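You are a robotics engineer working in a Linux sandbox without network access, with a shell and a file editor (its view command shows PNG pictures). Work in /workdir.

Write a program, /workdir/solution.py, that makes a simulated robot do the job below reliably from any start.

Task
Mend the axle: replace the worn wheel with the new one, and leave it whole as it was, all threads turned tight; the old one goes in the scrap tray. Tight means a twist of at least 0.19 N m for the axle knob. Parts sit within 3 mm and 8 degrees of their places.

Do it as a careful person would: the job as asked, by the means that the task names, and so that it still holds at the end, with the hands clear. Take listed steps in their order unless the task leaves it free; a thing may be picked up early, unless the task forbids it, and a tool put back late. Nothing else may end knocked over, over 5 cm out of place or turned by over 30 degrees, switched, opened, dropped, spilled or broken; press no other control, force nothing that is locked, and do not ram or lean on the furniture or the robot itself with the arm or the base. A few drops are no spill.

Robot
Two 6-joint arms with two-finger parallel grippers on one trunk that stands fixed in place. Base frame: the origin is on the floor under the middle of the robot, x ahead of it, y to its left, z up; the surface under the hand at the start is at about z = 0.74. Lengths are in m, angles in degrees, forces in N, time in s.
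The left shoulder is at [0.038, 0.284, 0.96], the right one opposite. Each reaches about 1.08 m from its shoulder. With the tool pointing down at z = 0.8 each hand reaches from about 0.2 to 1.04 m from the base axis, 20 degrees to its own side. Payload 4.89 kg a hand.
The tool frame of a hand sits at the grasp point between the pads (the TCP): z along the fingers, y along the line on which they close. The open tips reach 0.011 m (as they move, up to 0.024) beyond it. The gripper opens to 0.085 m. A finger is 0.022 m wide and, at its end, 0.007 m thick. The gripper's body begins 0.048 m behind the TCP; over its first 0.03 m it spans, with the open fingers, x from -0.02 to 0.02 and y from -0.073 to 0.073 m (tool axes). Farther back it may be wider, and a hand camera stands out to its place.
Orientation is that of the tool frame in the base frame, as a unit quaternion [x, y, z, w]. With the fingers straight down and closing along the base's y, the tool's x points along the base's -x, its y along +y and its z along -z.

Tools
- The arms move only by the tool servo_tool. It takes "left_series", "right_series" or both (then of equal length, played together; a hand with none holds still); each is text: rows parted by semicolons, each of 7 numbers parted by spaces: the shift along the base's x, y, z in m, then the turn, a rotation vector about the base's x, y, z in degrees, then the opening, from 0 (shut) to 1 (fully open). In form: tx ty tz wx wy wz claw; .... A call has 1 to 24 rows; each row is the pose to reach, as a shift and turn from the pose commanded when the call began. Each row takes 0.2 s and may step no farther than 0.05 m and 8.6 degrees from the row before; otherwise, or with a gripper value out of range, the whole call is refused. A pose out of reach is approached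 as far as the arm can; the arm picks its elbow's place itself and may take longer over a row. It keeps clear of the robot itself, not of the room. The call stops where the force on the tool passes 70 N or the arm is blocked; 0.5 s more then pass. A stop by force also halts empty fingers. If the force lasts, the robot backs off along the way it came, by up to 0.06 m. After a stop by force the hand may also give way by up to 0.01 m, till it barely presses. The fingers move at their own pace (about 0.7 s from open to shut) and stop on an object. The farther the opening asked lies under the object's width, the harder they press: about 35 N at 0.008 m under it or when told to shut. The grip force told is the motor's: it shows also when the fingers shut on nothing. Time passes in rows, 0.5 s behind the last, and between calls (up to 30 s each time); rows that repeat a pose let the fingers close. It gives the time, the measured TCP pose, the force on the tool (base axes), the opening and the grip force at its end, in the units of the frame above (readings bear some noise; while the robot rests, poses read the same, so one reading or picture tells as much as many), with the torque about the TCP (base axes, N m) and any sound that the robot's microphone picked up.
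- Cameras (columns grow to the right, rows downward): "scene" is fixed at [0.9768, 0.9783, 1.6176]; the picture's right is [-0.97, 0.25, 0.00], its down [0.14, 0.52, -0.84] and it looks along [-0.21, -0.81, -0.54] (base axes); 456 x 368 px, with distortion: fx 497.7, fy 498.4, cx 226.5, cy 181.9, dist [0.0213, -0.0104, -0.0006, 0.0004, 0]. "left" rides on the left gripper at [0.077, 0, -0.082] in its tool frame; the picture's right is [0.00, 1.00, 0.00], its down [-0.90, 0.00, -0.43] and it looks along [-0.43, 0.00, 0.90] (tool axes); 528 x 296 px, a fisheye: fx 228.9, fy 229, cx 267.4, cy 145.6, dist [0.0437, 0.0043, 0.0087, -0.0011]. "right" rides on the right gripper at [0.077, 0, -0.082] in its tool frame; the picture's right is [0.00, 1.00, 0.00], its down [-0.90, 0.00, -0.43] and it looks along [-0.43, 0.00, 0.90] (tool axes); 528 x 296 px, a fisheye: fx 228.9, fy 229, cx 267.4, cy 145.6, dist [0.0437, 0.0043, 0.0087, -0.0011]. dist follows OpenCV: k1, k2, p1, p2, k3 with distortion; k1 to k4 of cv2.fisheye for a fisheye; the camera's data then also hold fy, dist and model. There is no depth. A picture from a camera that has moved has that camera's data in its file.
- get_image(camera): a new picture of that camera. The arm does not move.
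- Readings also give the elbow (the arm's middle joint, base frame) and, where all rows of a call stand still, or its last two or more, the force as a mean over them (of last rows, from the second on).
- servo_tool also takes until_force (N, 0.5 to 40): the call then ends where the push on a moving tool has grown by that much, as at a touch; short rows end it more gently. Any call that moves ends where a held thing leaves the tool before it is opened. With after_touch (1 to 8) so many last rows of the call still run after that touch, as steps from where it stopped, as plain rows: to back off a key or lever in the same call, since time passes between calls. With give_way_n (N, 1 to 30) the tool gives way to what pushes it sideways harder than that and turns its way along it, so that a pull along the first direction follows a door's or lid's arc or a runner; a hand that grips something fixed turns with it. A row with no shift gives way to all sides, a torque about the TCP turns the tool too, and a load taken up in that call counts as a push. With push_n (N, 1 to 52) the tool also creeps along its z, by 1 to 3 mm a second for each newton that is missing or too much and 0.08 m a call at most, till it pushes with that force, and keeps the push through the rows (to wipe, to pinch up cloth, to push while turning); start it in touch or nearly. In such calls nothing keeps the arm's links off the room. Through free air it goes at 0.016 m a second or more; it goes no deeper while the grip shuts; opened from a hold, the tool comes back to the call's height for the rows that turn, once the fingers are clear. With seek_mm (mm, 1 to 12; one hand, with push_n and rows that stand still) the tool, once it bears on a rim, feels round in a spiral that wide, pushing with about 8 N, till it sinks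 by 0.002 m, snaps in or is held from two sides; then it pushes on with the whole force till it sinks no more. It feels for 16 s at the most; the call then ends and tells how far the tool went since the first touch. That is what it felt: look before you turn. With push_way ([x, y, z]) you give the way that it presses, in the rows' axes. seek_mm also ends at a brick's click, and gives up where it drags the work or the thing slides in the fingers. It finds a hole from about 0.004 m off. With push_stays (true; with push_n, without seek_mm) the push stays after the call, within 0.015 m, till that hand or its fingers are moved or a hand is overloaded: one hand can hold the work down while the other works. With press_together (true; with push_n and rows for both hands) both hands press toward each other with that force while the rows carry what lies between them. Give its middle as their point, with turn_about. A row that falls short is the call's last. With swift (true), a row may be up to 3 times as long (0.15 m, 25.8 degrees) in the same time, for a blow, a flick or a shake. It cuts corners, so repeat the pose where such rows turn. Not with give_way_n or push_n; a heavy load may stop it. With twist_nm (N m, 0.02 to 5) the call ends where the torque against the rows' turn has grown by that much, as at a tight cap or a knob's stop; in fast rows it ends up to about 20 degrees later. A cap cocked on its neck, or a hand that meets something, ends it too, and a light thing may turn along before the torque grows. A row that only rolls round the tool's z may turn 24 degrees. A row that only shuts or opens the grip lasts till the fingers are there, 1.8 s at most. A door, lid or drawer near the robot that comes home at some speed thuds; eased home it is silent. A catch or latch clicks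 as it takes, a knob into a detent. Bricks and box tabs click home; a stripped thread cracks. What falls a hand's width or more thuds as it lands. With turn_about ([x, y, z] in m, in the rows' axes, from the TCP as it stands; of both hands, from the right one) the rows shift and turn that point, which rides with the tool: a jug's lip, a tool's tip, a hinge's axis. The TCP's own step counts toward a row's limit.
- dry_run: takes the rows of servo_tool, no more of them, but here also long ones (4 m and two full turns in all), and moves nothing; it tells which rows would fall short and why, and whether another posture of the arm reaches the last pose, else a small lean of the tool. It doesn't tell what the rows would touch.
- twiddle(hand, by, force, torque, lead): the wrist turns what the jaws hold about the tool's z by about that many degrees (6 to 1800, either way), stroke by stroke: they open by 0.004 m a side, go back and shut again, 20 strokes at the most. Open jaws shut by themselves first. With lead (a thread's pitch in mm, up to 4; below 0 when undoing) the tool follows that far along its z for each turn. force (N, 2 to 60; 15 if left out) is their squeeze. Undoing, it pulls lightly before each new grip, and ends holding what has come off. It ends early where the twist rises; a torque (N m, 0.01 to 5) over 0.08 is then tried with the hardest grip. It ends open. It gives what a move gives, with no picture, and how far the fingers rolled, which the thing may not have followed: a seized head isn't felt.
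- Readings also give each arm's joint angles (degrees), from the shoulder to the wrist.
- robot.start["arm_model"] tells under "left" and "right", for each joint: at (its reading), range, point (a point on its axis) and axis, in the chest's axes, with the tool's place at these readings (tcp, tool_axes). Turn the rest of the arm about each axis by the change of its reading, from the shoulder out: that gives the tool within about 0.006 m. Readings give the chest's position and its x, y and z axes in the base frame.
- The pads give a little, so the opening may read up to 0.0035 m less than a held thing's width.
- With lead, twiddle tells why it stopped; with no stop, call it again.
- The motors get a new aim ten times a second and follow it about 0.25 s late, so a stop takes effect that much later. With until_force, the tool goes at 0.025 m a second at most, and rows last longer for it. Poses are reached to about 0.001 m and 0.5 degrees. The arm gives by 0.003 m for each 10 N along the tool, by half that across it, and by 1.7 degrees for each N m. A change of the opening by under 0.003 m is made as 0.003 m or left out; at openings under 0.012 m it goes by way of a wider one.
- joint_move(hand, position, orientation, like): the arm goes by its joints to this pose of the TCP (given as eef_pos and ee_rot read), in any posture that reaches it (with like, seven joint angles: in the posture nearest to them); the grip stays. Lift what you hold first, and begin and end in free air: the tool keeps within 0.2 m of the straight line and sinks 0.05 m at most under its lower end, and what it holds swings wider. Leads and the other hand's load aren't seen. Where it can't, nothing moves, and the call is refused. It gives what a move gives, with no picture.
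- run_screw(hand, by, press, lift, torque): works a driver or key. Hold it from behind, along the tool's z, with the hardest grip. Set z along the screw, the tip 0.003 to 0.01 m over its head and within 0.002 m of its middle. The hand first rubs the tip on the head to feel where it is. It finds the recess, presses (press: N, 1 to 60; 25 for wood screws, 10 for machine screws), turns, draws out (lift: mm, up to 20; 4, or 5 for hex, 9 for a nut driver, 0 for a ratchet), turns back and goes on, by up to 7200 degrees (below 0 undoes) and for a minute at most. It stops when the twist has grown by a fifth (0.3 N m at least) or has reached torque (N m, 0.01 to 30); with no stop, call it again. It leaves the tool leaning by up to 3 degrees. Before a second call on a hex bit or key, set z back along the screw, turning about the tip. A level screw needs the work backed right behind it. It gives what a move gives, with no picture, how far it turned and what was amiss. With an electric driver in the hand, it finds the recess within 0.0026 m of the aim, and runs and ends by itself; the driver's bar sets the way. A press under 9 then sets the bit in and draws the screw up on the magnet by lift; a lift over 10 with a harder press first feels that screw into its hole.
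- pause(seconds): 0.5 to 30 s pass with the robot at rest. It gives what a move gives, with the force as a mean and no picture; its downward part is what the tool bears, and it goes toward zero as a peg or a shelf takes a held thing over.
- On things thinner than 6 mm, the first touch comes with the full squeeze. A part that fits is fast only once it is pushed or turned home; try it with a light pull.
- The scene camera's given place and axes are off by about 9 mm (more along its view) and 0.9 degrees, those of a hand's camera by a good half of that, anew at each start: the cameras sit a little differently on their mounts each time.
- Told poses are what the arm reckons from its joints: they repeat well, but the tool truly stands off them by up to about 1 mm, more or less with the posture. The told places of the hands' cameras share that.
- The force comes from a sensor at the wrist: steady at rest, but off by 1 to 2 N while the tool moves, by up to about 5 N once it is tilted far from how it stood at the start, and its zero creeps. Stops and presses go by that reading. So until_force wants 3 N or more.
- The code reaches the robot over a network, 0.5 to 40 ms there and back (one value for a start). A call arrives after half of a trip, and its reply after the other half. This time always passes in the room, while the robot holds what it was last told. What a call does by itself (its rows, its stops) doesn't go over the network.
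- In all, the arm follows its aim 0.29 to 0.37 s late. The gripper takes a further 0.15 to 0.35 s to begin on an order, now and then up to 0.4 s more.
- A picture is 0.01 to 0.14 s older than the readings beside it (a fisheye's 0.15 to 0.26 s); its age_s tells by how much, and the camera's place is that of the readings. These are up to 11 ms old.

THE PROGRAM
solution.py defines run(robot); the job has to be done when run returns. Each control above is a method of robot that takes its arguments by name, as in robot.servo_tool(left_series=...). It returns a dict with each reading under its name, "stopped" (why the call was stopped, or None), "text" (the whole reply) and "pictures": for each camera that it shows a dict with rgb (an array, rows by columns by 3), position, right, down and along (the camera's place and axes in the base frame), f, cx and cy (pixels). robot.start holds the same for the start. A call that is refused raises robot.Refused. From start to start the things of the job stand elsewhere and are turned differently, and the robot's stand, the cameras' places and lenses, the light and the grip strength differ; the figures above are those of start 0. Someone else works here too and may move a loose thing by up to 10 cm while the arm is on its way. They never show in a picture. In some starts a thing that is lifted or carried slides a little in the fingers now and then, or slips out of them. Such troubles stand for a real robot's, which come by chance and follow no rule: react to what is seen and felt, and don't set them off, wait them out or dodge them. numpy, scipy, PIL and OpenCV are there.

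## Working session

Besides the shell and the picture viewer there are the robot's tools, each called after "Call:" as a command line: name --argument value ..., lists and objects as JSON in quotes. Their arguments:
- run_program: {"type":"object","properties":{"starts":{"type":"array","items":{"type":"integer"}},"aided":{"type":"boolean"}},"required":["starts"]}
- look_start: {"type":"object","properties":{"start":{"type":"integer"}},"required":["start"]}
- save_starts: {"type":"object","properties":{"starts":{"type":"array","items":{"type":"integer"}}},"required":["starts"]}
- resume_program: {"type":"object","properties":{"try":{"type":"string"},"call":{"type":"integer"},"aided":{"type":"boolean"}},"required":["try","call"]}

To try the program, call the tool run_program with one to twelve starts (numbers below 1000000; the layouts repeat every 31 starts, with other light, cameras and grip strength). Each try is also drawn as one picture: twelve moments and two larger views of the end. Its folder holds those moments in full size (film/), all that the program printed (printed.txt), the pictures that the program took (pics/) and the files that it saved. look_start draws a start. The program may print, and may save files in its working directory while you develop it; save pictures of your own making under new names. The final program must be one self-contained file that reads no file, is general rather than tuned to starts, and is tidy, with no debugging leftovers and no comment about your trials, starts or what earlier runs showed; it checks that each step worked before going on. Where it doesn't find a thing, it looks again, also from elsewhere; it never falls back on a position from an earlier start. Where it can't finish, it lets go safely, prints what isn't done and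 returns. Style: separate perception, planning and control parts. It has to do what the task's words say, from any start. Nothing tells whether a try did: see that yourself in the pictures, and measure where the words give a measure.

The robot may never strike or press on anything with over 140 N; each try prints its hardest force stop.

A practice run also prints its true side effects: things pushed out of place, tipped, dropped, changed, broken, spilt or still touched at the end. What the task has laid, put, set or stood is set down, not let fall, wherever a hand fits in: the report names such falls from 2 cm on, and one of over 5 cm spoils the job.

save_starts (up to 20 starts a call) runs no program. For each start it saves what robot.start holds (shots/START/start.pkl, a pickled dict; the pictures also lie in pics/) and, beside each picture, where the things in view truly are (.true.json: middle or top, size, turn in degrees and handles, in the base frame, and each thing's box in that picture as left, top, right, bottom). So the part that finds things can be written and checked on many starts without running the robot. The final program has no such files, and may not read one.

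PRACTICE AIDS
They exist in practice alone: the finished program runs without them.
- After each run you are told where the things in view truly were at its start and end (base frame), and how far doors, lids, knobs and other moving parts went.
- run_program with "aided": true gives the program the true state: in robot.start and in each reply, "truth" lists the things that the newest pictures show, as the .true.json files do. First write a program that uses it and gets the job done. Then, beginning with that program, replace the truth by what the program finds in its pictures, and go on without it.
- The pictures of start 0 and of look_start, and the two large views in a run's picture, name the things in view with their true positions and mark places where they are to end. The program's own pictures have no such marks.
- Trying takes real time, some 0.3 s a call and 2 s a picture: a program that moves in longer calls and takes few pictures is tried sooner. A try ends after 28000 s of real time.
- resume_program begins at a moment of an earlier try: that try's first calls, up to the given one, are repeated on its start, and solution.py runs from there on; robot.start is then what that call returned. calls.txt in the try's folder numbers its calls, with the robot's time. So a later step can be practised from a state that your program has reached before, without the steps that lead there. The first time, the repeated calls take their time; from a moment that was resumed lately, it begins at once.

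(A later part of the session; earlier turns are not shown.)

```bash
cd /workdir && cat src/12_rings.py src/14_parts.py
```

```text
def ring_edges(view, shape, centres, axes):
    """The edges that a part shows to a view, for N poses at once.

    Gives a list of (channel, sign, weight, points, outward), the arrays being (N, K, 3).
    """
    centres, axes = centres[:, None], axes[:, None]
    sight = view.position - centres
    underside = (sight * axes).sum(-1, keepdims=True) < 0
    axes = np.where(underside, -axes, axes)
    aside = sight - (sight * axes).sum(-1, keepdims=True) * axes + [1e-7, 2e-7, 3e-7]
    front = unit(aside)
    side = np.cross(axes, front)
    limb = np.arccos(np.minimum(shape.radius / np.linalg.norm(aside, axis=-1, keepdims=True), 1))

    def arc(radius, height, angles):
        radial = np.cos(angles) * front + np.sin(angles) * side
        points = centres + height * axes + radius * radial
        outward = unit(np.cross(np.cross(axes, radial), view.position - points))
        return points, outward * np.where((outward * radial).sum(-1, keepdims=True) < 0, -1, 1)

    def shares(n):
        return ((np.arange(n) + 0.5) / n)[None, :, None]

    core, depth = shape.radius - shape.rounding, shape.height - shape.boss - 2 * shape.rounding
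    level = shape.height / 2 - shape.rounding - shape.boss * underside
    edges = [(channel, sign, 1.0, *arc(radius, level if radius == core else shape.height / 2, 2 * np.pi * shares(20)))
             for radius, channel, sign in shape.circles]
    far = arc(core, level - depth * (limb > 0), np.maximum(limb, 0.3) * (2 * shares(12) - 1))
    near = arc(core, level, limb + (2 * np.pi - 2 * limb) * shares(12))
    heights = level - depth * np.tile(shares(3), (1, 2, 1))
    angles = limb * np.repeat([-1, 1], 3)[None, :, None]
    flanks = arc(core, heights, angles)[0], np.cos(angles) * front + np.sin(angles) * side
    points, outward = (np.concatenate(x, 1) for x in zip(far, near, flanks))
    sign, weight = (0, 1.0) if shape.colour == "grey" else (1, 1.5)
    return edges + [(shape.colour, sign, weight, points + shape.rounding * outward, outward)]


def signed_step(step, sign):
    """How well a step in a channel, inside less outside, fits the sign that is expected."""
    return np.abs(step) if sign == 0 else np.maximum(sign * step, -0.3 * sign * step)


def ring_score(views, shape, centres, axes, blur=0.8):
    """From 0 to 1 for each pose: how much of the part's edges the views show there."""
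    total = count = 0
    for view in views:
        reach = (0.7 + blur) / view.pixels_per_metre(centres)[:, None, None]
        for channel, sign, weight, points, outward in ring_edges(view, shape, centres, axes):
            inner, outer = view.project(points - reach * outward), view.project(points + reach * outward)
            image = view.channel(channel, blur)
            seen = lookup(view.open, inner) * lookup(view.open, outer)
            step = signed_step(lookup(image, inner) - lookup(image, outer), sign)
            total = total + weight * (seen * np.tanh(2 * step)).mean(1)
            count = count + weight * (0.25 + 0.75 * seen.mean(1))
    return total / count


def edge_marks(view, shape, centre, axis, reach):
    """Per edge point of a part: the nearest real edge's pixel, its normal and a weight."""
    marks = []
    offsets = np.arange(-reach - 1, reach + 1.01, 0.25)
    for channel, sign, weight, points, outward in ring_edges(view, shape, centre[None], axis[None]):
        pixels = view.project(points[0])
        normals = unit(view.project(points[0] + 1e-4 * outward[0]) - pixels)
        scan = pixels[:, None] + offsets[:, None] * normals[:, None]
        values = lookup(view.channel(channel, 0.6), scan)
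        steps = signed_step(values[:, :-8] - values[:, 8:], sign)
        middles = offsets[4:-4]
        peak = (steps * np.exp(-0.5 * (middles / reach) ** 2)).argmax(1)
        strength = steps[np.arange(len(peak)), peak]
        crest = np.maximum(steps - 0.6 * strength[:, None], 1e-9) * (np.abs(middles - middles[peak, None]) < 1.6)
        shift = (crest * middles).sum(1) / crest.sum(1)
        trust = weight * ramp(strength, 0.06, 0.5) * lookup(view.open, scan).min(1)
        marks.append(np.c_[pixels + shift[:, None] * normals, normals, trust])
    return np.vstack(marks)


def refine_ring(views, shape, centre, axis, shifts, turns=()):
    """Fit a part's pose to the edges, moving it along shifts and turning it about turns."""
    shifts, turns = np.reshape(shifts, (-1, 3)), np.reshape(turns, (-1, 3))
    for reach in (3, 2, 1.5):
        marks = [edge_marks(view, shape, centre, axis, reach) for view in views]

        def moved(x):
            return (centre + 0.001 * x[:len(shifts)] @ shifts,
                    Rotation.from_rotvec(0.02 * x[len(shifts):] @ turns).apply(axis))

        def misses(x):
            c, a = moved(x)
            out = [0.05 * x]
            for view, mark in zip(views, marks):
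                points = np.vstack([edge[3][0] for edge in ring_edges(view, shape, c[None], a[None])])
                out.append(((view.project(points) - mark[:, :2]) * mark[:, 2:4]).sum(1) * np.sqrt(mark[:, 4]))
            return np.concatenate(out)

        centre, axis = moved(least_squares(misses, np.zeros(len(shifts) + len(turns)), loss="soft_l1",
                                           f_scale=0.4, max_nfev=8).x)
    return centre, axis


LEVEL = np.eye(3)[:2]


def best_pose(views, shape, centres, axes, step):
    """The best of many poses that lie about step apart."""
    blur = np.clip(0.45 * step * max(view.pixels_per_metre(centres.mean(0)) for view in views), 0.8, 2.5)
    pieces = np.array_split(np.arange(len(centres)), len(centres) // 1500 + 1)
    best = np.concatenate([ring_score(views, shape, centres[i], axes[i], blur) for i in pieces]).argmax()
    return centres[best], axes[best]


def score_at(views, shape, centre, axis):
    return ring_score(views, shape, centre[None], axis[None])[0]


def find_near(views, shape, guess, axis, reach):
    """A part within reach of guess, at its height and with about this axis: centre, axis and score."""
    centres = guess + lift(grid(span(reach, 0.0015), span(reach, 0.0015)), 0)
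    centre, _ = best_pose(views, shape, centres, np.tile(axis, (len(centres), 1)), 0.0015)
    centre, axis = refine_ring(views, shape, centre, axis, LEVEL, UP)
    return centre, axis, score_at(views, shape, centre, axis)


SURE = 0.45         # a ring score from which on a part counts as seen
SLIDE = 0.014       # how far a part may slide in the jaws and still be held


def resting_fits(views, shape, guess, reach, world):
    """For each way in which a part can stand or lie on the ground within reach of guess: centre, axis and score."""
    spots = guess + lift(grid(span(reach, 0.002), span(reach, 0.002)), 0)
    fits = []
    for axes, sign in product((UP[None], heading(np.arange(0.0, 180, 15))), (1, -1) if shape.boss else (1,)):
        centres = np.repeat(spots, len(axes), 0)
        centres[:, 2] = world.ground(guess) + middle_height(shape, axes[0])
        centre, axis = best_pose(views, shape, centres, np.tile(sign * axes, (len(spots), 1)), 0.002)
        centre, axis = refine_ring(views, shape, centre, axis, LEVEL, UP)
        fits.append((centre, axis, score_at(views, shape, centre, axis)))
    return fits


def find_any_way_up(view, shape, guess, reach, world):
    return max(resting_fits([view], shape, guess, reach, world), key=lambda fit: fit[2])


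def leaning_fit(views, shape, guess, world):
    """A part at any lean and at any small height, about in line with guess in the first view: centre and axis."""
    ray = guess - views[0].position
    heights = world.table + shape.height / 2 + np.arange(0, 0.037, 0.003)
    centres = guess + np.outer((heights - guess[2]) / ray[2], ray)
    centres = (centres[:, None] + lift(grid(span(0.004, 0.004), span(0.004, 0.004)), 0)).reshape(-1, 3)
    rises = np.linspace(-1 if shape.boss else 0, 1, 140)
    axes = heading(137.5 * np.arange(len(rises))) * np.sqrt(1 - rises[:, None] ** 2) + np.outer(rises, UP)
    centre, axis = best_pose(views, shape, np.repeat(centres, len(axes), 0), np.tile(axes, (len(centres), 1)), 0.003)
    centre, axis = refine_ring(views, shape, centre, axis, np.eye(3), np.eye(3))
    return centre, axis if shape.boss else axis * np.copysign(1, axis[2])


def on_bare_ground(view, shape, centres):
    """The share of table, or of tray, that a view shows around parts at these centres."""
    ring = centres[..., None, :] + (shape.ball + 0.006) * heading(np.arange(0.0, 360, 30)) @ view.axes.T
    return np.maximum(view.shows("table", ring).mean(-1), view.shows("red", ring).mean(-1))


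def convincing(views, shape, centre, axis):
    """Whether every view shows a part at this pose. A grey one has to show very well, or else to lie all alone."""
    score = min(score_at([view], shape, centre, axis) for view in views)
    note("convincing?", shape.name, centre, axis, score, [on_bare_ground(view, shape, centre) for view in views])
    if shape.colour == "grey" and abs(axis[2]) < 0.1:
        return score > 0.75 * SURE and min(on_bare_ground(view, shape, centre) for view in views) > 0.8
    return score > SURE * (1.6 if shape.colour == "grey" else 1.25)


def identify(views, part, guess, world):
    """The centre and axis of a loose part that two close views show near guess; None if it is something else."""
    shape = part.shape
    leaning = leaning_fit(views, shape, guess, world)
    fits = resting_fits(views, shape, guess, 0.015, world) + [(*leaning, score_at(views, shape, *leaning) - 0.08)]
    fits = [fit[:2] for fit in sorted(fits, key=lambda fit: -fit[2])
            if fit[0][2] - middle_height(shape, fit[1]) > world.table - 0.004]
    if any(cylinder_distance(fits[0][0], other.centre, other.axis, other.shape.radius, other.shape.height) < 0.002
           for other in world.parts if other is not part and other.place != "lost"):
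        return None
    return next((fit for fit in fits if convincing(views, shape, *fit)), None)


def find_again(view, part):
    """A loose part's centre and axis, or None; the farther from its place, the better it has to show."""
    centre, axis, score = find_near([view], part.shape, part.centre, part.axis, 0.018)
    note("confirm", part.shape.name, centre, (centre - part.centre) * 1000, score)
    least = SURE * (0.8 if np.linalg.norm(centre - part.centre) < 0.004 else 1.35)
    return (centre, axis) if score > least else None


def find_slide(view, shape, centre, axis):
    """How far a held part shows over where it is thought to be."""
    slides = span(SLIDE, 0.0005)
    scores = ring_score([view], shape, centre + np.outer(slides, UP), np.tile(axis, (len(slides), 1)))
    return slides[(scores + 0.08 * (np.abs(slides) < 0.002)).argmax()]


def explained(view, world, part, points):
    """Whether a view shows some other loose part where it would show this one at these points."""
    rays = unit(points - view.position)
    return np.any([np.linalg.norm(np.cross(rays, other.centre - view.position), axis=-1)
                   < other.shape.ball + 0.3 * part.shape.ball for other in world.loose_parts(but=part)], 0)


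def stray_spots(view, world, part):
    """Places at which a view shows a spot of the part's colour that no known thing explains."""
    shape = part.shape
    points = lift(WORK_AREA, world.table + shape.height / 2)
    blur = min(0.7 * shape.ball * view.pixels_per_metre(world.on_axle(0)), 12)
    value = np.where(explained(view, world, part, points), 0, view.shows(shape.colour, points, blur))
    image = value.reshape(len(np.unique(WORK_AREA[:, 0])), -1)
    peaks = np.flatnonzero((image == cv2.dilate(image, np.ones((9, 9)))).ravel() & (value > 0.08))
    peaks = peaks[in_sight(view.position, points[peaks], world)]
    return points[peaks[np.argsort(-on_bare_ground(view, shape, points[peaks]) * np.sqrt(value[peaks]))[:5]]]


def find_strays(view, world, part, least=0.6 * SURE):
    """The centres of what may be the part, the likeliest first; least is the ring score that it takes."""
    fits = [find_any_way_up(view, part.shape, spot, 0.012, world) for spot in stray_spots(view, world, part)]
    return [centre for centre, _, score in sorted(fits, key=lambda fit: -fit[2])
            if score > least and not explained(view, world, part, centre)
            and (part.shape.colour != "grey" or on_bare_ground(view, part.shape, centre) > 0.6)]


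def gone_parts(view, world):
    """The loose parts that a view should show at their places but does not."""
    return [part for part in world.loose_parts()
            if np.linalg.norm(part.centre - view.position) < 0.4 and view.sees(part.centre) > 0.9
            and in_sight(view.position, part.centre, world)
            and find_near([view], part.shape, part.centre, part.axis, 0.009)[2] < 0.6 * SURE]


def shows_seated(view, world, part):
    """Whether a view clearly shows a part on its seat on the axle."""
    seat = world.seated_centre(part)
    centre, _, score = find_near([view], part.shape, seat, UP, 0.0015)
    note("seated?", part.shape.name, (centre - seat) * 1000, score)
    return score > 1.2 * SURE and np.linalg.norm(centre - seat) < 0.004


def wear(views, part):
    """How much more brown than yellow the views show on the rim of a wheel on the axle."""
    total = 0
    for view in views:
        toward = view.position - part.centre
        rim = part.centre + part.shape.radius * heading(np.degrees(np.arctan2(toward[1], toward[0])) + span(40, 10))
        total += np.mean(view.shows("brown", rim) - view.shows("yellow", rim)) * np.hypot(*unit(toward)[:2])
    return total


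def bare_table(views, world):
    """Points of the table near the axle around which some view shows nothing but table."""
    spots = world.on_axle(0) + lift(grid(span(0.45, 0.025), span(0.45, 0.025)), 0)
    disc = np.vstack([radius * heading(np.arange(0.0, 360, 30)) for radius in (0.02, 0.045, 0.07)])
    shown = np.max([view.shows("table", spots[:, None] + disc, 1) for view in views], 0)
    return spots[(shown > 0.6).all(1) & (np.linalg.norm(spots[:, :2] - world.axle, axis=1) > 0.125)]


# What may be amiss before a camera is calibrated: the place of a point whose height is
# known, the mount's shift and the mount's turn; and how well one view places that point.
SPREADS = np.array([0.02, 0.02, 0.0007, 0.004, 0.004, 0.005, 0.007, 0.007, 0.007])
SIGHT_NOISE = 0.0004


def sight_rows(axes, seen):
    """How a point, seen at this place in a camera's axes, moves across the line of sight with the SPREADS."""
    across = np.eye(3) - np.outer(seen, seen) / (seen @ seen)
    return across, across @ np.c_[axes.T, -np.eye(3), np.cross(np.eye(3), seen)] * SPREADS / SIGHT_NOISE


def calibrate(views, part):
    """From one camera's views of a part: the camera's mount, the part's centre and the worst miss."""
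    shape, centre = part.shape, part.centre
    top = shape.height / 2 * UP
    rows, misses = [np.eye(9)], [np.zeros(9)]
    for view in views:
        view.remount(np.zeros(6))
        found, axis, _ = find_near([view], shape, centre, part.axis, 0.021)
        found, axis = refine_ring([view], shape, found, axis, np.eye(3))
        if score_at([view], shape, found, axis) > SURE:
            across, row = sight_rows(view.axes, (found + top - view.position) @ view.axes)
            rows.append(row)
            misses.append(across @ ((found - centre) @ view.axes) / SIGHT_NOISE)
    if len(rows) < 5:
        raise Mishap(f"the {shape.name} shows in too few pictures")
    rows, misses = np.vstack(rows), np.concatenate(misses)
    amiss = np.linalg.lstsq(rows, misses, rcond=None)[0]
    worst = SIGHT_NOISE * np.abs(rows @ amiss - misses)[9:].max()
    return (amiss * SPREADS)[3:], centre + (amiss * SPREADS)[:3], worst
```

```bash
cd /workdir && cat src/32_skills.py
```

```text
TIGHT = 0.32        # the twist that the knob is turned to, in N m
# Where a point lies in tool axes to be looked at from near by or from well above.
CLOSE_UP = ((0.02, 0, 0.09), (0, 0, 0.15))
OVERVIEW = ((-0.02, 0, 0.2), (-0.04, 0, 0.28))


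class Worker:
    """Looks and handles parts with one arm at a time; raises Mishap where a step does not work."""

    def __init__(self, robot, world, planner):
        self.robot, self.world, self.planner = robot, world, planner
        self.arms = {side: Arm(robot, side, linkage) for side, linkage in planner.linkages.items()}
        self.arm = self.arms["left"]

    # ---- getting about

    def travel(self, goal, opening=None):
        arm = self.arm
        room = self.planner.room(arm.side, max(arm.width, opening or 0), hold=arm.hold)
        route = room.route(arm.pose, arm.linkage.unwound(goal))
        if route is None:
            raise OutOfReach("there is no free way for the arm")
        arm.opening = arm.opening if opening is None else opening
        for pose in route:
            if not arm.move(pose):
                raise Mishap(f"the arm stopped on its way: {arm.stopped}")

    def use(self, side):
        """Go on with this arm, once the other one is at home."""
        if side != self.arm.side:
            self.go_home()
            self.arm = self.arms[side]

    def go_home(self):
        if np.abs((self.arm.pose - self.arm.linkage.home) * [1, 1, 1, 0.001, 0.001]).max() > 0.01:
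            self.travel(self.arm.linkage.home)

    def get_clear(self):
        """Lift the hand straight out of whatever it is among, letting go of what does not come along."""
        arm, world = self.arm, self.world
        over_axle = np.linalg.norm(arm.pose[:2] - world.axle) < 0.06
        clear = world.table + (AXLE_TIP + 0.065 if over_axle else 0.09)
        for _ in range(3):
            if arm.pose[2] > clear - 0.01 or arm.rise(clear - arm.pose[2]):
                return
            arm.open(arm.width + 0.01)

    def retire(self):
        """Set down what is held, if need be right where the hand is, and go home."""
        arm = self.arm
        with suppress(Mishap):
            if arm.hold is not None:
                self.put_aside("table")
        with suppress(Mishap):
            if arm.hold is not None:
                arm.feel(arm.pose[2] - self.world.table)
            arm.open(min(arm.width + JAW_PLAY, FULL_OPENING))
            self.get_clear()
            self.go_home()

    # ---- looking

    def scene(self):
        return View(self.robot.get_image(camera="scene")["pictures"]["scene"])

    def look_at(self, point, insides, unlike=None):
        """A view of a point from a pose near the present one, or from another side than unlike."""
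        for side in self.arm.side, self.planner.other(self.arm.side):
            poses = self.planner.viewpoints(side, point, insides, (0, 30), 0.025)
            if len(poses):
                self.use(side)
                cost = np.linalg.norm((poses - self.arm.pose) * [1, 1, 1, 0.0005, 0.002], axis=1)
                cost += np.linalg.norm(poses[:, :3] - point, axis=1)
                if unlike is not None:
                    sights = unit(poses[:, :3] + tool_axes(poses) @ CAMERA - point)
                    cost += 2 * sights @ unit(unlike.position - point)
                self.travel(poses[cost.argmin()], FULL_OPENING)
                return self.arm.look()
        raise OutOfReach("no hand has room to look there")

    def lookouts(self, near):
        """Views of the table, taken one by one, from around a point and then from ever farther off."""
        points = lift(grid(np.linspace(0.4, 1.0, 4), np.linspace(-0.36, 0.36, 4)), self.world.table + 0.1)
        points = [lift(near[:2], self.world.table + 0.1), *sorted(points, key=lambda p: np.linalg.norm(p - near))]
        for number, point in enumerate(points):
            with suppress(OutOfReach):
                view = self.look_at(point, OVERVIEW)
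                yield view
                if number < 3:
                    yield self.look_at(point, OVERVIEW, unlike=view)
            if number == 0:
                yield self.scene()

    def calibrate(self, side, part):
        """Find the true mount of a hand's camera from views all round a part; gives them and the part's centre."""
        poses = self.planner.calibration_poses(side, part.centre + part.shape.height / 2 * UP, 6)
        self.use(side)
        arm, views = self.arm, []
        for pose in poses[::1 if arm.pose[3] < np.mean(poses, 0)[3] else -1]:
            self.travel(pose, FULL_OPENING)
            views.append(arm.look())
        mount, centre, miss = calibrate(views, part)
        note("calibrated", arm.side, mount * 1000, centre, miss * 1000)
        if miss > 0.002:
            raise Mishap(f"the views of the {part.shape.name} do not agree")
        arm.mount = mount
        for view in views:
            view.remount(mount)
        return views, centre

    def inspect(self, part, guess):
        """Look closely for a loose part at guess, and note how it lies if it is there."""
        world = self.world
        first = self.look_at(guess, CLOSE_UP)
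        centre, _, score = find_any_way_up(first, part.shape, guess, 0.024, world)
        note("inspect", part.shape.name, guess, centre, score)
        if score < 0.7 * SURE:
            return False
        found = identify([first, self.look_at(centre, CLOSE_UP, unlike=first)], part, centre, world)
        if found is not None:
            part.centre, part.axis = found
            part.place = "tray" if world.in_tray(part.centre) else "table"
        return found is not None

    def feels_seated(self, part):
        """Whether the jaws find a part on its seat on the axle."""
        felt = False
        seated = replace(part, place="axle", centre=self.world.seated_centre(part), axis=UP)
        for move in self.planner.grips(seated, -0.002)[:1]:
            with suppress(Mishap):
                self.grasp(move)
                felt = True
            self.arm.open(part.shape.width + JAW_PLAY)
            self.get_clear()
        note("felt", felt)
        return felt

    def fell_on_axle(self, part):
        """Whether a part that left the jaws over the axle has slid down to its seat."""
        world = self.world
        return (np.linalg.norm(part.centre[:2] - world.axle) < 0.15 and part.centre[2] > world.table + 0.07
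                and all(other.seat < part.seat for other in world.parts if other.place == "axle")
                and self.feels_seated(part))

    def search(self, part):
        """Find a part that is not where it was thought to be, and note which of its neighbours are gone too."""
        world = self.world
        for _ in range(2):
            if self.fell_on_axle(part):
                part.centre, part.axis, part.place = world.seated_centre(part), UP, "axle"
                return
            tried = []
            for number, view in enumerate(self.lookouts(part.centre)):
                for other in gone_parts(view, world) if number == 0 else ():
                    note("gone", other.shape.name, other.centre)
                    other.place = "lost"
                for centre in find_strays(view, world, part)[:2]:
                    note("stray", centre)
                    if all(np.linalg.norm(centre - spot) > 0.02 for spot in tried):
                        tried.append(centre)
                        with suppress(OutOfReach):
                            if self.inspect(part, centre):
                                return
        raise GiveUp(f"the {part.shape.name} is nowhere to be seen")

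    # ---- handling

    def grasp(self, move):
        """Come down on a part, looking first whether a loose one is still there, and grip it."""
        part, planner = move.hold.part, self.planner
        self.use(move.side)
        arm, shape = self.arm, part.shape
        over = planner.rise(part.place, part.centre, shape) * UP
        self.travel(shifted(move.pose, over), clear_opening(shape, part.place))
        if part.place != "axle":
            found = find_again(arm.look(), part)
            if found is None:
                raise Mishap(f"the {shape.name} is not where it was")
            part.centre, part.axis = found
            move = planner.grip(arm.side, part, move.hold.pitch, -0.004, move.pose[3:4])
            if move is None:
                raise Mishap(f"there is no room to grip the {shape.name}")
        if not arm.move(shifted(move.pose, over)) or not arm.move(move.pose, step=0.007, until_force=GUARD):
            raise Mishap(f"the hand met something on its way to the {shape.name}: {arm.stopped}")
        arm.grip(shape)
        arm.hold = replace(move.hold, middle=(part.centre - arm.pose[:3]) @ tool_axes(arm.pose) * [1, 0, 1])

    def take(self, move):
        """Grip a part and lift it clear of its place."""
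        part = move.hold.part
        self.grasp(move)
        rise = self.planner.rise(part.place, part.centre, part.shape)
        part.place = "hand"
        if not self.arm.rise(rise) or not self.arm.holds(part.shape):
            raise Mishap(f"the {part.shape.name} did not come up: {self.arm.stopped}")

    def follow_slide(self, view):
        """See whether the held part has slid in the jaws, and reckon with that from here on."""
        arm, hold = self.arm, self.arm.hold
        arm.check_hold()
        slide = find_slide(view, hold.part.shape, hold.centre(arm.pose), hold.axis(arm.pose))
        note("slide", hold.part.shape.name, slide * 1000)
        if abs(slide) > 0.0027:
            hold.middle = hold.middle + slide * UP @ tool_axes(arm.pose)

    def hover(self, place, spot):
        """Bring the held part over its place; gives the pose at which it will come to rest."""
        arm = self.arm
        pose = self.planner.release(arm.side, arm.hold, place, spot)
        if pose is None:
            raise Mishap(f"there is no room to put the {arm.hold.part.shape.name} down")
        self.travel(shifted(pose, self.planner.rise(place, arm.hold.centre(pose), arm.hold.part.shape) * UP))
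        return pose

    def put(self, place, spot=None):
        """Set the held part down on the axle, in the tray or at a spot of the table."""
        arm, hold, part = self.arm, self.arm.hold, self.arm.hold.part
        self.hover(place, spot)
        view = arm.look()
        self.follow_slide(view)
        if place == "tray":
            self.follow_tray(view)
        pose = self.hover(place, spot)
        above, centre = arm.pose[2], hold.centre(pose)
        if place == "axle":
            self.thread_on(pose)
        elif not self.set_down(pose):
            if spot is not None:
                self.planner.strike_spot(spot)
            raise Mishap(f"the {part.shape.name} did not come to rest where it should")
        note("put", part.shape.name, place, (arm.pose - pose)[:3] * 1000)
        part.centre, part.axis, part.place = centre, hold.axis(pose), place
        arm.open(clear_opening(part.shape, place))
        if not arm.rise(above - arm.pose[2]):
            raise Mishap(f"the hand caught on something as it left the {part.shape.name}")
        if place == "axle" and not (shows_seated(arm.look(), self.world, part) or self.feels_seated(part)):
            part.place = "lost"
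            raise Mishap(f"the {part.shape.name} has not stayed on the axle")

    def put_aside(self, goal):
        move = self.planner.move_aside([Move(self.arm.side, self.arm.pose, self.arm.hold)], goal)
        if move is None:
            raise Mishap("there is no free spot on the table")
        self.put("table", move.spot)

    def follow_tray(self, view):
        """Place the tray anew from over it, going after it if it has been moved."""
        for _ in range(4):
            tray = find_tray([view], self.world)
            tray = find_tray([self.scene()], self.world) if tray is None else tray
            note("tray", self.world.tray, tray)
            if tray is None:
                break
            moved = np.linalg.norm(tray[:2] - self.world.tray[:2])
            self.world.tray = tray
            if moved < 0.012:
                return
            self.hover("tray", None)
            view = self.arm.look()
        raise Mishap("the tray is not where it was")

    def is_down(self, pose):
        """Whether the held part, or else the fingertips under it, are as low as the part would be at pose."""
        arm, hold = self.arm, self.arm.hold
        arm.check_hold()
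        shape, over = hold.part.shape, arm.pose[2] - pose[2]
        ground = hold.centre(pose)[2] - hold.resting_height
        if abs(over) < 0.0025 or -0.002 < arm.pose[2] - fingertip_drop(shape, arm.pose[4]) - ground < TIP_GAP + 0.0015:
            return True
        if abs(over) > SLIDE:
            return False
        slide = find_slide(arm.look(), shape, hold.centre(arm.pose), hold.axis(arm.pose))
        note("down?", over * 1000, slide * 1000)
        return abs(over + slide) < 0.003

    def set_down(self, pose):
        """Lower the held part until it bears; False if that is not on the ground, where the hand is at pose."""
        return self.arm.feel(self.arm.pose[2] - pose[2], beyond=SLIDE) and self.is_down(pose)

    def thread_on(self, pose):
        """Bring the held part down over the axle's tip and on to its seat, where the hand is at pose."""
        arm, shape = self.arm, self.arm.hold.part.shape
        over_tip = arm.hold.centre(arm.pose)[2] - shape.height / 2 - self.world.on_axle(AXLE_TIP)[2]
        arm.move(np.r_[pose[:2], arm.pose[2] - over_tip + 0.012, pose[3:]], step=0.007, until_force=TOUCH)
        touched = arm.feel(0.012, beyond=0.004)
        for _ in range(3):
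            if not touched:
                arm.feel(arm.pose[2] - pose[2], beyond=SLIDE, force=GUARD)
            note("thread", (arm.pose - pose)[:3] * 1000, touched)
            if self.is_down(pose):
                return
            arm.seek()
            note("seek", (arm.pose - pose)[:3] * 1000, arm.stopped)
            touched = False
        raise Mishap(f"the {shape.name} does not go down to its seat")

    # ---- the knob

    def stroke(self):
        """The yaws between which the arm at work can turn the knob."""
        ends = self.planner.stroke(self.arm.side)
        if np.ptp(ends) < 35:
            raise OutOfReach("there is no room to turn the knob")
        return ends

    def knob_top(self):
        """The height of the knob's top, felt with the shut fingers."""
        arm = self.arm
        poses = poses_around(self.world.on_axle(KNOB_TOP), tip_reach(0) * UP, np.clip(arm.pose[3], *self.stroke()), 0)
        self.travel(shifted(poses[0], 0.035 * UP), 0.0)
        arm.open(0.0)
        if not arm.feel(0.035, beyond=0.015):
            raise Mishap("the knob is not to be felt")
        top = arm.pose[2] - tip_reach(0)
        note("knob top", top)
        arm.rise(0.045)
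        return top

    def grip_knob(self, knob, start):
        """Grip the knob at the start (0) or the end (1) of the longest free roll; gives that roll's angle."""
        arm = self.arm
        pose = poses_around(knob.centre, good_grip(KNOB, 0), arm.pose[3], 0)[0]
        ends = self.stroke()
        if np.linalg.norm(arm.pose[:3] - pose[:3]) < 0.01:
            arm.open(KNOB.width + JAW_PLAY)
            arm.roll(ends[start] - arm.pose[3])
        else:
            self.travel(np.r_[pose[:3] + HOVER * UP, ends[start], 0], KNOB.width + JAW_PLAY)
        if not arm.move(np.r_[pose[:3], ends[start], 0], step=0.007, until_force=GUARD):
            raise Mishap(f"the hand met something on its way to the knob: {arm.stopped}")
        arm.grip(KNOB)
        return ends[1] - ends[0]

    def unscrew(self, knob):
        """Turn the knob off its thread and leave it lying on the axle's tip."""
        arm, free = self.arm, self.world.seated_centre(knob)[2]
        turned = 0
        while turned < 2 * 360 * THREAD_LENGTH / THREAD_LEAD:
            angle = self.grip_knob(knob, 0)
            if not arm.roll(angle):
                raise Mishap(f"the knob does not turn: {arm.stopped}")
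            turned += angle
            knob.centre[2] = min(knob.centre[2] + THREAD_LEAD * angle / 360, free)
            note("unscrew", turned, arm.pose, arm.twist, arm.width)
            if knob.centre[2] >= free and arm.rise(0.004, GUARD):
                arm.feel(0.004)
                arm.open(KNOB.width + JAW_PLAY)
                return self.get_clear()
        raise Mishap("the knob does not come off its thread")

    def screw_down(self, knob):
        """Turn the knob down its thread until it begins to bear."""
        arm, home = self.arm, self.world.seated_centre(knob)[2] - THREAD_LENGTH
        turned = snags = 0
        while turned < 2 * 360 * THREAD_LENGTH / THREAD_LEAD and snags < 3:
            angle = self.grip_knob(knob, 1)
            end = knob.centre[2] - THREAD_LEAD * angle / 360
            yaw = arm.pose[3]
            bears = not arm.roll(-angle, 23.0 if end > home + 0.001 else 8.0, push_n=5, twist_nm=0.12)
            turned, snags = turned + yaw - arm.pose[3], snags + bears
            knob.centre[2] = max(knob.centre[2] - THREAD_LEAD * (yaw - arm.pose[3]) / 360, home)
            note("screw", turned, arm.pose, arm.twist, arm.stopped)
            if bears and knob.centre[2] < home + 0.002:
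                return
        raise Mishap("the knob does not take the thread")

    def tighten(self, knob):
        """Turn the knob on in small steps until the wrist reads the twist wanted."""
        arm = self.arm
        self.grip_knob(knob, 1)
        arm.open(KNOB.width + JAW_PLAY)
        slack = arm.twist
        arm.grip(KNOB)
        for _ in range(20):
            arm.roll(-np.clip((TIGHT - (arm.twist - slack)) / 0.04, 2, 4), 2.0)
            note("tighten", arm.pose[3], arm.twist, slack)
            if arm.twist - slack >= TIGHT:
                arm.open(KNOB.width + JAW_PLAY)
                return self.get_clear()
        raise Mishap("the knob does not get tight")
```

```bash
cd /workdir && cat src/40_task.py src/30_control.py
```

```text
# ======================================================================================
# The task
# ======================================================================================

ATTEMPTS = 10


class Job:
    """The steps of the job in their order, each tried again where it does not work."""

    def __init__(self, robot):
        self.robot, self.world = robot, World()
        self.planner = Planner(self.world, robot.start)
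        self.worker = Worker(robot, self.world, self.planner)
        self.views = [View(picture) for picture in robot.start["pictures"].values()]
        self.close_views = []   # those that the cameras were calibrated on
        self.knob = self.worn = self.new = None
        self.failures = 0   # of the present step

    def steps(self):
        return (("finding the axle", self.find_axle), ("measuring the axle", self.measure_axle),
                ("finding the wheels and the tray", self.find_things), ("undoing the knob", self.undo_knob),
                ("taking the axle apart", self.take_apart), ("scrapping the worn wheel", self.scrap),
                ("putting the axle together", self.put_together), ("tightening the knob", self.do_up_knob),
                ("checking the tray", self.check_tray))

    def find_axle(self):
        """Place the axle and the leaflet roughly, looking from high over the table until both show."""
        world, arms = self.world, self.worker.arms.values()
        for arm in arms:
            arm.move(arm.linkage.home)
        for arm, x, yaw in ((None, 0, 0), *product(arms, (0.55, 0.75), (0, 150))):
            if arm is not None:
                home = arm.linkage.home
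                arm.move(np.array([x, 0.3 * home[1], home[2] + 0.03, -yaw * np.sign(home[1]), 0]))
                self.views.append(arm.look())
                arm.move(home)
            world.axle = find_axle(self.views, world.table)
            world.leaflet = None if world.axle is None else find_leaflet(self.views, world)
            if world.leaflet is not None:
                break
        if world.axle is None:
            raise GiveUp("the axle is nowhere to be seen")
        world.jig, world.tray = find_jig(self.views, world), find_tray(self.views, world)
        world.parts = [Part(shape, seat, "axle", world.on_axle(seat + shape.height / 2)) for shape, seat in STACK]
        self.knob = world.parts[-1]
        self.planner.choose_main_arm()

    def place_axle(self, xy):
        self.world.axle = xy.copy()
        for part in self.world.parts:
            part.centre = self.world.on_axle(part.seat + part.shape.height / 2)

    def measure_axle(self):
        """Feel the height of the knob, then calibrate the cameras on it and so place the axle exactly."""
        world, worker, knob = self.world, self.worker, self.knob
        worker.use(self.planner.sides[0])
        first = worker.look_at(knob.centre, OVERVIEW)
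        views = [first, worker.look_at(knob.centre, OVERVIEW, unlike=first)]
        fits = [find_near([view], KNOB, knob.centre, UP, 0.045) for view in views]
        note("knob", fits)
        if min(fit[2] for fit in fits) < 0.7 * SURE:
            raise Mishap("the knob does not show from above")
        self.place_axle(np.mean([fit[0][:2] for fit in fits], 0))
        world.leaflet = find_leaflet(self.views + views, world)
        self.planner.choose_main_arm()
        main, second = self.planner.sides
        worker.use(main)
        world.table = worker.knob_top() - KNOB_TOP
        self.place_axle(world.axle)
        self.close_views, centre = worker.calibrate(main, knob)
        self.place_axle(centre[:2])
        self.views += views
        world.leaflet = find_leaflet(self.views + self.close_views, world)
        with suppress(OutOfReach):
            self.close_views += worker.calibrate(second, knob)[0]

    def find_things(self):
        """Map the table from the views so far, looking from elsewhere for what they do not show."""
        world, views = self.world, self.views + self.close_views
        world.leaflet = find_leaflet(views, world)
        world.jig = find_jig(self.close_views, world)
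        lookouts = self.worker.lookouts(world.on_axle(0))
        while (tray := find_tray(views, world)) is None:
            views.append(next(lookouts, None))
            if views[-1] is None:
                raise GiveUp("the tray is nowhere to be seen")
        world.tray = tray
        self.planner.spots = bare_table(views, world)
        wears = {part: wear(self.close_views, part) for part in world.parts if part.shape is WHEEL}
        self.worn = max(wears, key=wears.get)
        self.worn.shape = WORN_WHEEL
        self.new = Part(WHEEL, self.worn.seat, "lost", world.on_axle(0))
        note("things", world.leaflet, world.tray, world.jig, list(wears.values()))
        world.parts.append(self.new)
        likely = (centre for view in views[::-1] for centre in find_strays(view, world, self.new, 1.3 * SURE))
        spot = next(likely, None)
        with suppress(OutOfReach):
            if spot is not None and self.worker.inspect(self.new, spot):
                return
        self.worker.search(self.new)

    def undo_knob(self):
        """Unscrew the knob; after a failure, first feel whether it is on the axle and how high."""
        worker, knob = self.worker, self.knob
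        worker.use(self.planner.sides[0])
        if self.failures:
            knob.centre = lift(self.world.axle, worker.knob_top() - KNOB.height / 2)
        if knob.centre[2] < self.world.on_axle(KNOB_TOP - KNOB.height / 2 - 0.002)[2]:
            knob.place = "lost"
        else:
            worker.unscrew(knob)

    def over_worn(self):
        return [part for part in self.world.parts if part.seat > self.worn.seat]

    def take_apart(self):
        for part in self.over_worn()[::-1]:
            self.bring(part, "table")

    def scrap(self):
        self.bring(self.worn, "tray")

    def put_together(self):
        for part in self.new, *self.over_worn():
            self.bring(part, "axle")

    def do_up_knob(self):
        """Screw the knob down and tight; after a failure, first take it off and put it on anew."""
        worker, knob = self.worker, self.knob
        if self.failures:
            self.undo_knob()
            self.bring(knob, "table")
            self.bring(knob, "axle")
        worker.use(self.planner.sides[0])
        worker.screw_down(knob)
        worker.tighten(knob)
        if abs(worker.knob_top() - self.world.on_axle(KNOB_TOP)[2]) > 0.002:
            raise Mishap("the knob is not as far down as it was")

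    def check_tray(self):
        """See that the worn wheel is in the tray, and put it back if it is not."""
        world, worn = self.world, self.worn
        view = self.worker.look_at(worn.centre, OVERVIEW)
        tray = find_tray([view], world)
        world.tray = world.tray if tray is None else tray
        centre, _, score = find_near([view], worn.shape, worn.centre, worn.axis, 0.03)
        note("in tray?", tray, centre, score)
        if score < SURE or not world.in_tray(centre):
            worn.place = "lost"
            self.bring(worn, "tray")

    def bring(self, part, goal):
        """Set a part down on the axle, in the tray or on the table, by way of the table where need be."""
        for _ in range(ATTEMPTS):
            if part.place == goal:
                return
            try:
                self.advance(part, goal)
            except Mishap as mishap:
                print(f"Trying again: {mishap}")
                self.recover(part)
        if part.place != goal:
            raise GiveUp(f"the {part.shape.name} could not be put in its place")

    def advance(self, part, goal):
        """Do the next thing that brings a part nearer to its goal."""
        worker = self.worker
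        if part.place == "hand":
            return worker.put_aside(goal)
        while lost := [other for other in (part, *self.world.parts) if other.place == "lost"]:
            worker.search(max(lost, key=lambda other: other.shape.radius))
        if part.place == goal:
            return None
        move = self.planner.next_move(part, goal)
        note("move", part.shape.name, move.side, move.pose, move.hold.pitch, move.place, move.spot)
        worker.take(move)
        return worker.put(move.place, move.spot)

    def recover(self, part):
        """Get the hand clear after a mishap; a part that is neither held nor on the axle must be looked for."""
        arm = self.worker.arm
        if arm.hold is not None:
            part.centre = arm.hold.centre(arm.pose)
        if arm.hold is None or not arm.holds(part.shape):
            arm.open(max(arm.width, part.shape.width + 0.01))
        self.worker.get_clear()
        if arm.hold is None and part.place != "axle":
            part.place = "lost"

    def attempt(self, step):
        self.failures = 0
        while self.failures < 3:
            try:
                return step()
            except Mishap as mishap:
                print(f"Trying again: {mishap}")
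                self.failures += 1
                self.worker.arm.open(FULL_OPENING)
                self.worker.get_clear()
        raise GiveUp("it failed three times")


def run(robot):
    job = Job(robot)
    steps = job.steps()
    outcome = "The axle is mended and the worn wheel is in the scrap tray."
    for number, (name, step) in enumerate(steps):
        try:
            note("STEP", name)
            job.attempt(step)
        except (GiveUp, Mishap) as reason:
            outcome = f"Stopped at {name}: {reason}. Not done: {', '.join(name for name, _ in steps[number:])}."
            break
    if job.world.parts:
        job.worker.retire()
    print(outcome)


# ======================================================================================
# Control
# ======================================================================================

SQUEEZE = 0.012     # how far under a part's width the jaws are told to close
TOUCH = 4.0
GUARD = 6.0
JAM = 15.0


class Arm:
    """One arm: its readings and its simple motions."""

    def __init__(self, robot, side, linkage):
        self.robot, self.side, self.linkage = robot, side, linkage
        self.mount = np.zeros(6)
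        self.hold = None
        self._read(robot.start)
        self.opening = self.width

    def _read(self, reply):
        self.rotation = Rotation.from_quat(reply[f"{self.side}_ee_rot"])
        _, y, z = self.rotation.as_matrix().T
        yaw = np.degrees(np.arctan2(-y[0], y[1]))
        pitch = np.degrees(np.arctan2(z @ heading(yaw), -z[2]))
        self.pose = self.linkage.unwound([*reply[f"{self.side}_eef_pos"], yaw, pitch])
        self.width = reply[f"{self.side}_width"]
        self.twist = reply[f"{self.side}_wrist_torque"][2]
        self.stopped = reply["stopped"]

    def _play(self, rows, **options):
        """Run rows of shift and turn; False if the robot stopped short."""
        claw = np.clip(self.opening / FULL_OPENING, 0, 1)
        series = "; ".join(" ".join(f"{value:.5f}" for value in (*row, claw)) for row in rows)
        try:
            self._read(self.robot.servo_tool(**{f"{self.side}_series": series}, **options))
        except self.robot.Refused as refusal:
            raise Mishap(f"the robot refused a move: {refusal}") from None
        return not self.stopped

    def move(self, goal, step=0.04, **options):
        """Go straight to a pose; False if the robot stopped short."""
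        for _ in range(8):
            change = goal - self.pose
            count = int(max(np.linalg.norm(change[:3]) / step, np.hypot(*change[3:]) / 7.5)) + 1
            poses = self.pose + np.outer(np.arange(1, min(count, 22) + 1) / count, change)
            turns = (Rotation.from_matrix(tool_axes(poses)) * self.rotation.inv()).as_rotvec(degrees=True)
            if not self._play(np.c_[poses[:, :3] - self.pose[:3], turns], **options):
                return False
            if count <= 22:
                break
        if np.linalg.norm(goal[:3] - self.pose[:3]) > 0.006:
            self.stopped = "it fell short"
        return not self.stopped

    def rise(self, height, force=JAM):
        """Go straight up; False if something holds the hand back."""
        steps = np.linspace(0, height, min(int(height / 0.005), 20) + 2)[1:]
        return self._play(np.outer(steps, [0, 0, 1, 0, 0, 0]), until_force=force)

    def feel(self, depth, beyond=0.008, force=TOUCH):
        """Go straight down, gently near depth, until something is touched; False if nothing is."""
        near = max(depth - 0.008, 0)
        steps = np.r_[np.linspace(0, near, min(int(near / 0.005), 10) + 2),
                      np.linspace(near, max(depth, 0) + beyond, 10)]
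        return not self._play(np.outer(np.unique(steps)[1:], [0, 0, -1, 0, 0, 0]), until_force=force)

    def seek(self):
        """Press a held ring down lightly and feel round until it slips over what it bears on."""
        self._play(np.zeros((3, 6)), push_n=6, seek_mm=5, push_way=[0, 0, -1])

    def roll(self, angle, rate=23.0, **options):
        """Turn about the vertical through the TCP; False if the robot stopped short."""
        steps = np.linspace(0, angle, int(abs(angle) / rate) + 2)
        for first in range(0, len(steps) - 1, 24):
            if not self._play(np.outer(steps[first + 1:first + 25] - steps[first], [0, 0, 0, 0, 0, 1]), **options):
                return False
        return True

    def open(self, opening):
        self.opening, self.hold = opening, None
        self._play(np.zeros((1, 6)))

    def grip(self, shape):
        self.open(shape.width - SQUEEZE)
        if not self.holds(shape):
            raise Mishap(f"the jaws read {1000 * self.width:.0f} mm where the {shape.name} should be")

    def holds(self, shape):
        return self.opening < shape.width and abs(self.width - shape.width) < 0.004

    def check_hold(self):
        if not self.holds(self.hold.part.shape):
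            raise Mishap(f"the {self.hold.part.shape.name} has left the jaws")

    def look(self):
        """A view from the hand's camera, taken at rest."""
        self._read(self.robot.pause(seconds=0.5))
        fingers = self.linkage.balls(self.pose[None], hand_balls(self.width))[1][0, :FINGER_BALLS]
        return View(self.robot.get_image(camera=self.side)["pictures"][self.side], self.mount, fingers)
```

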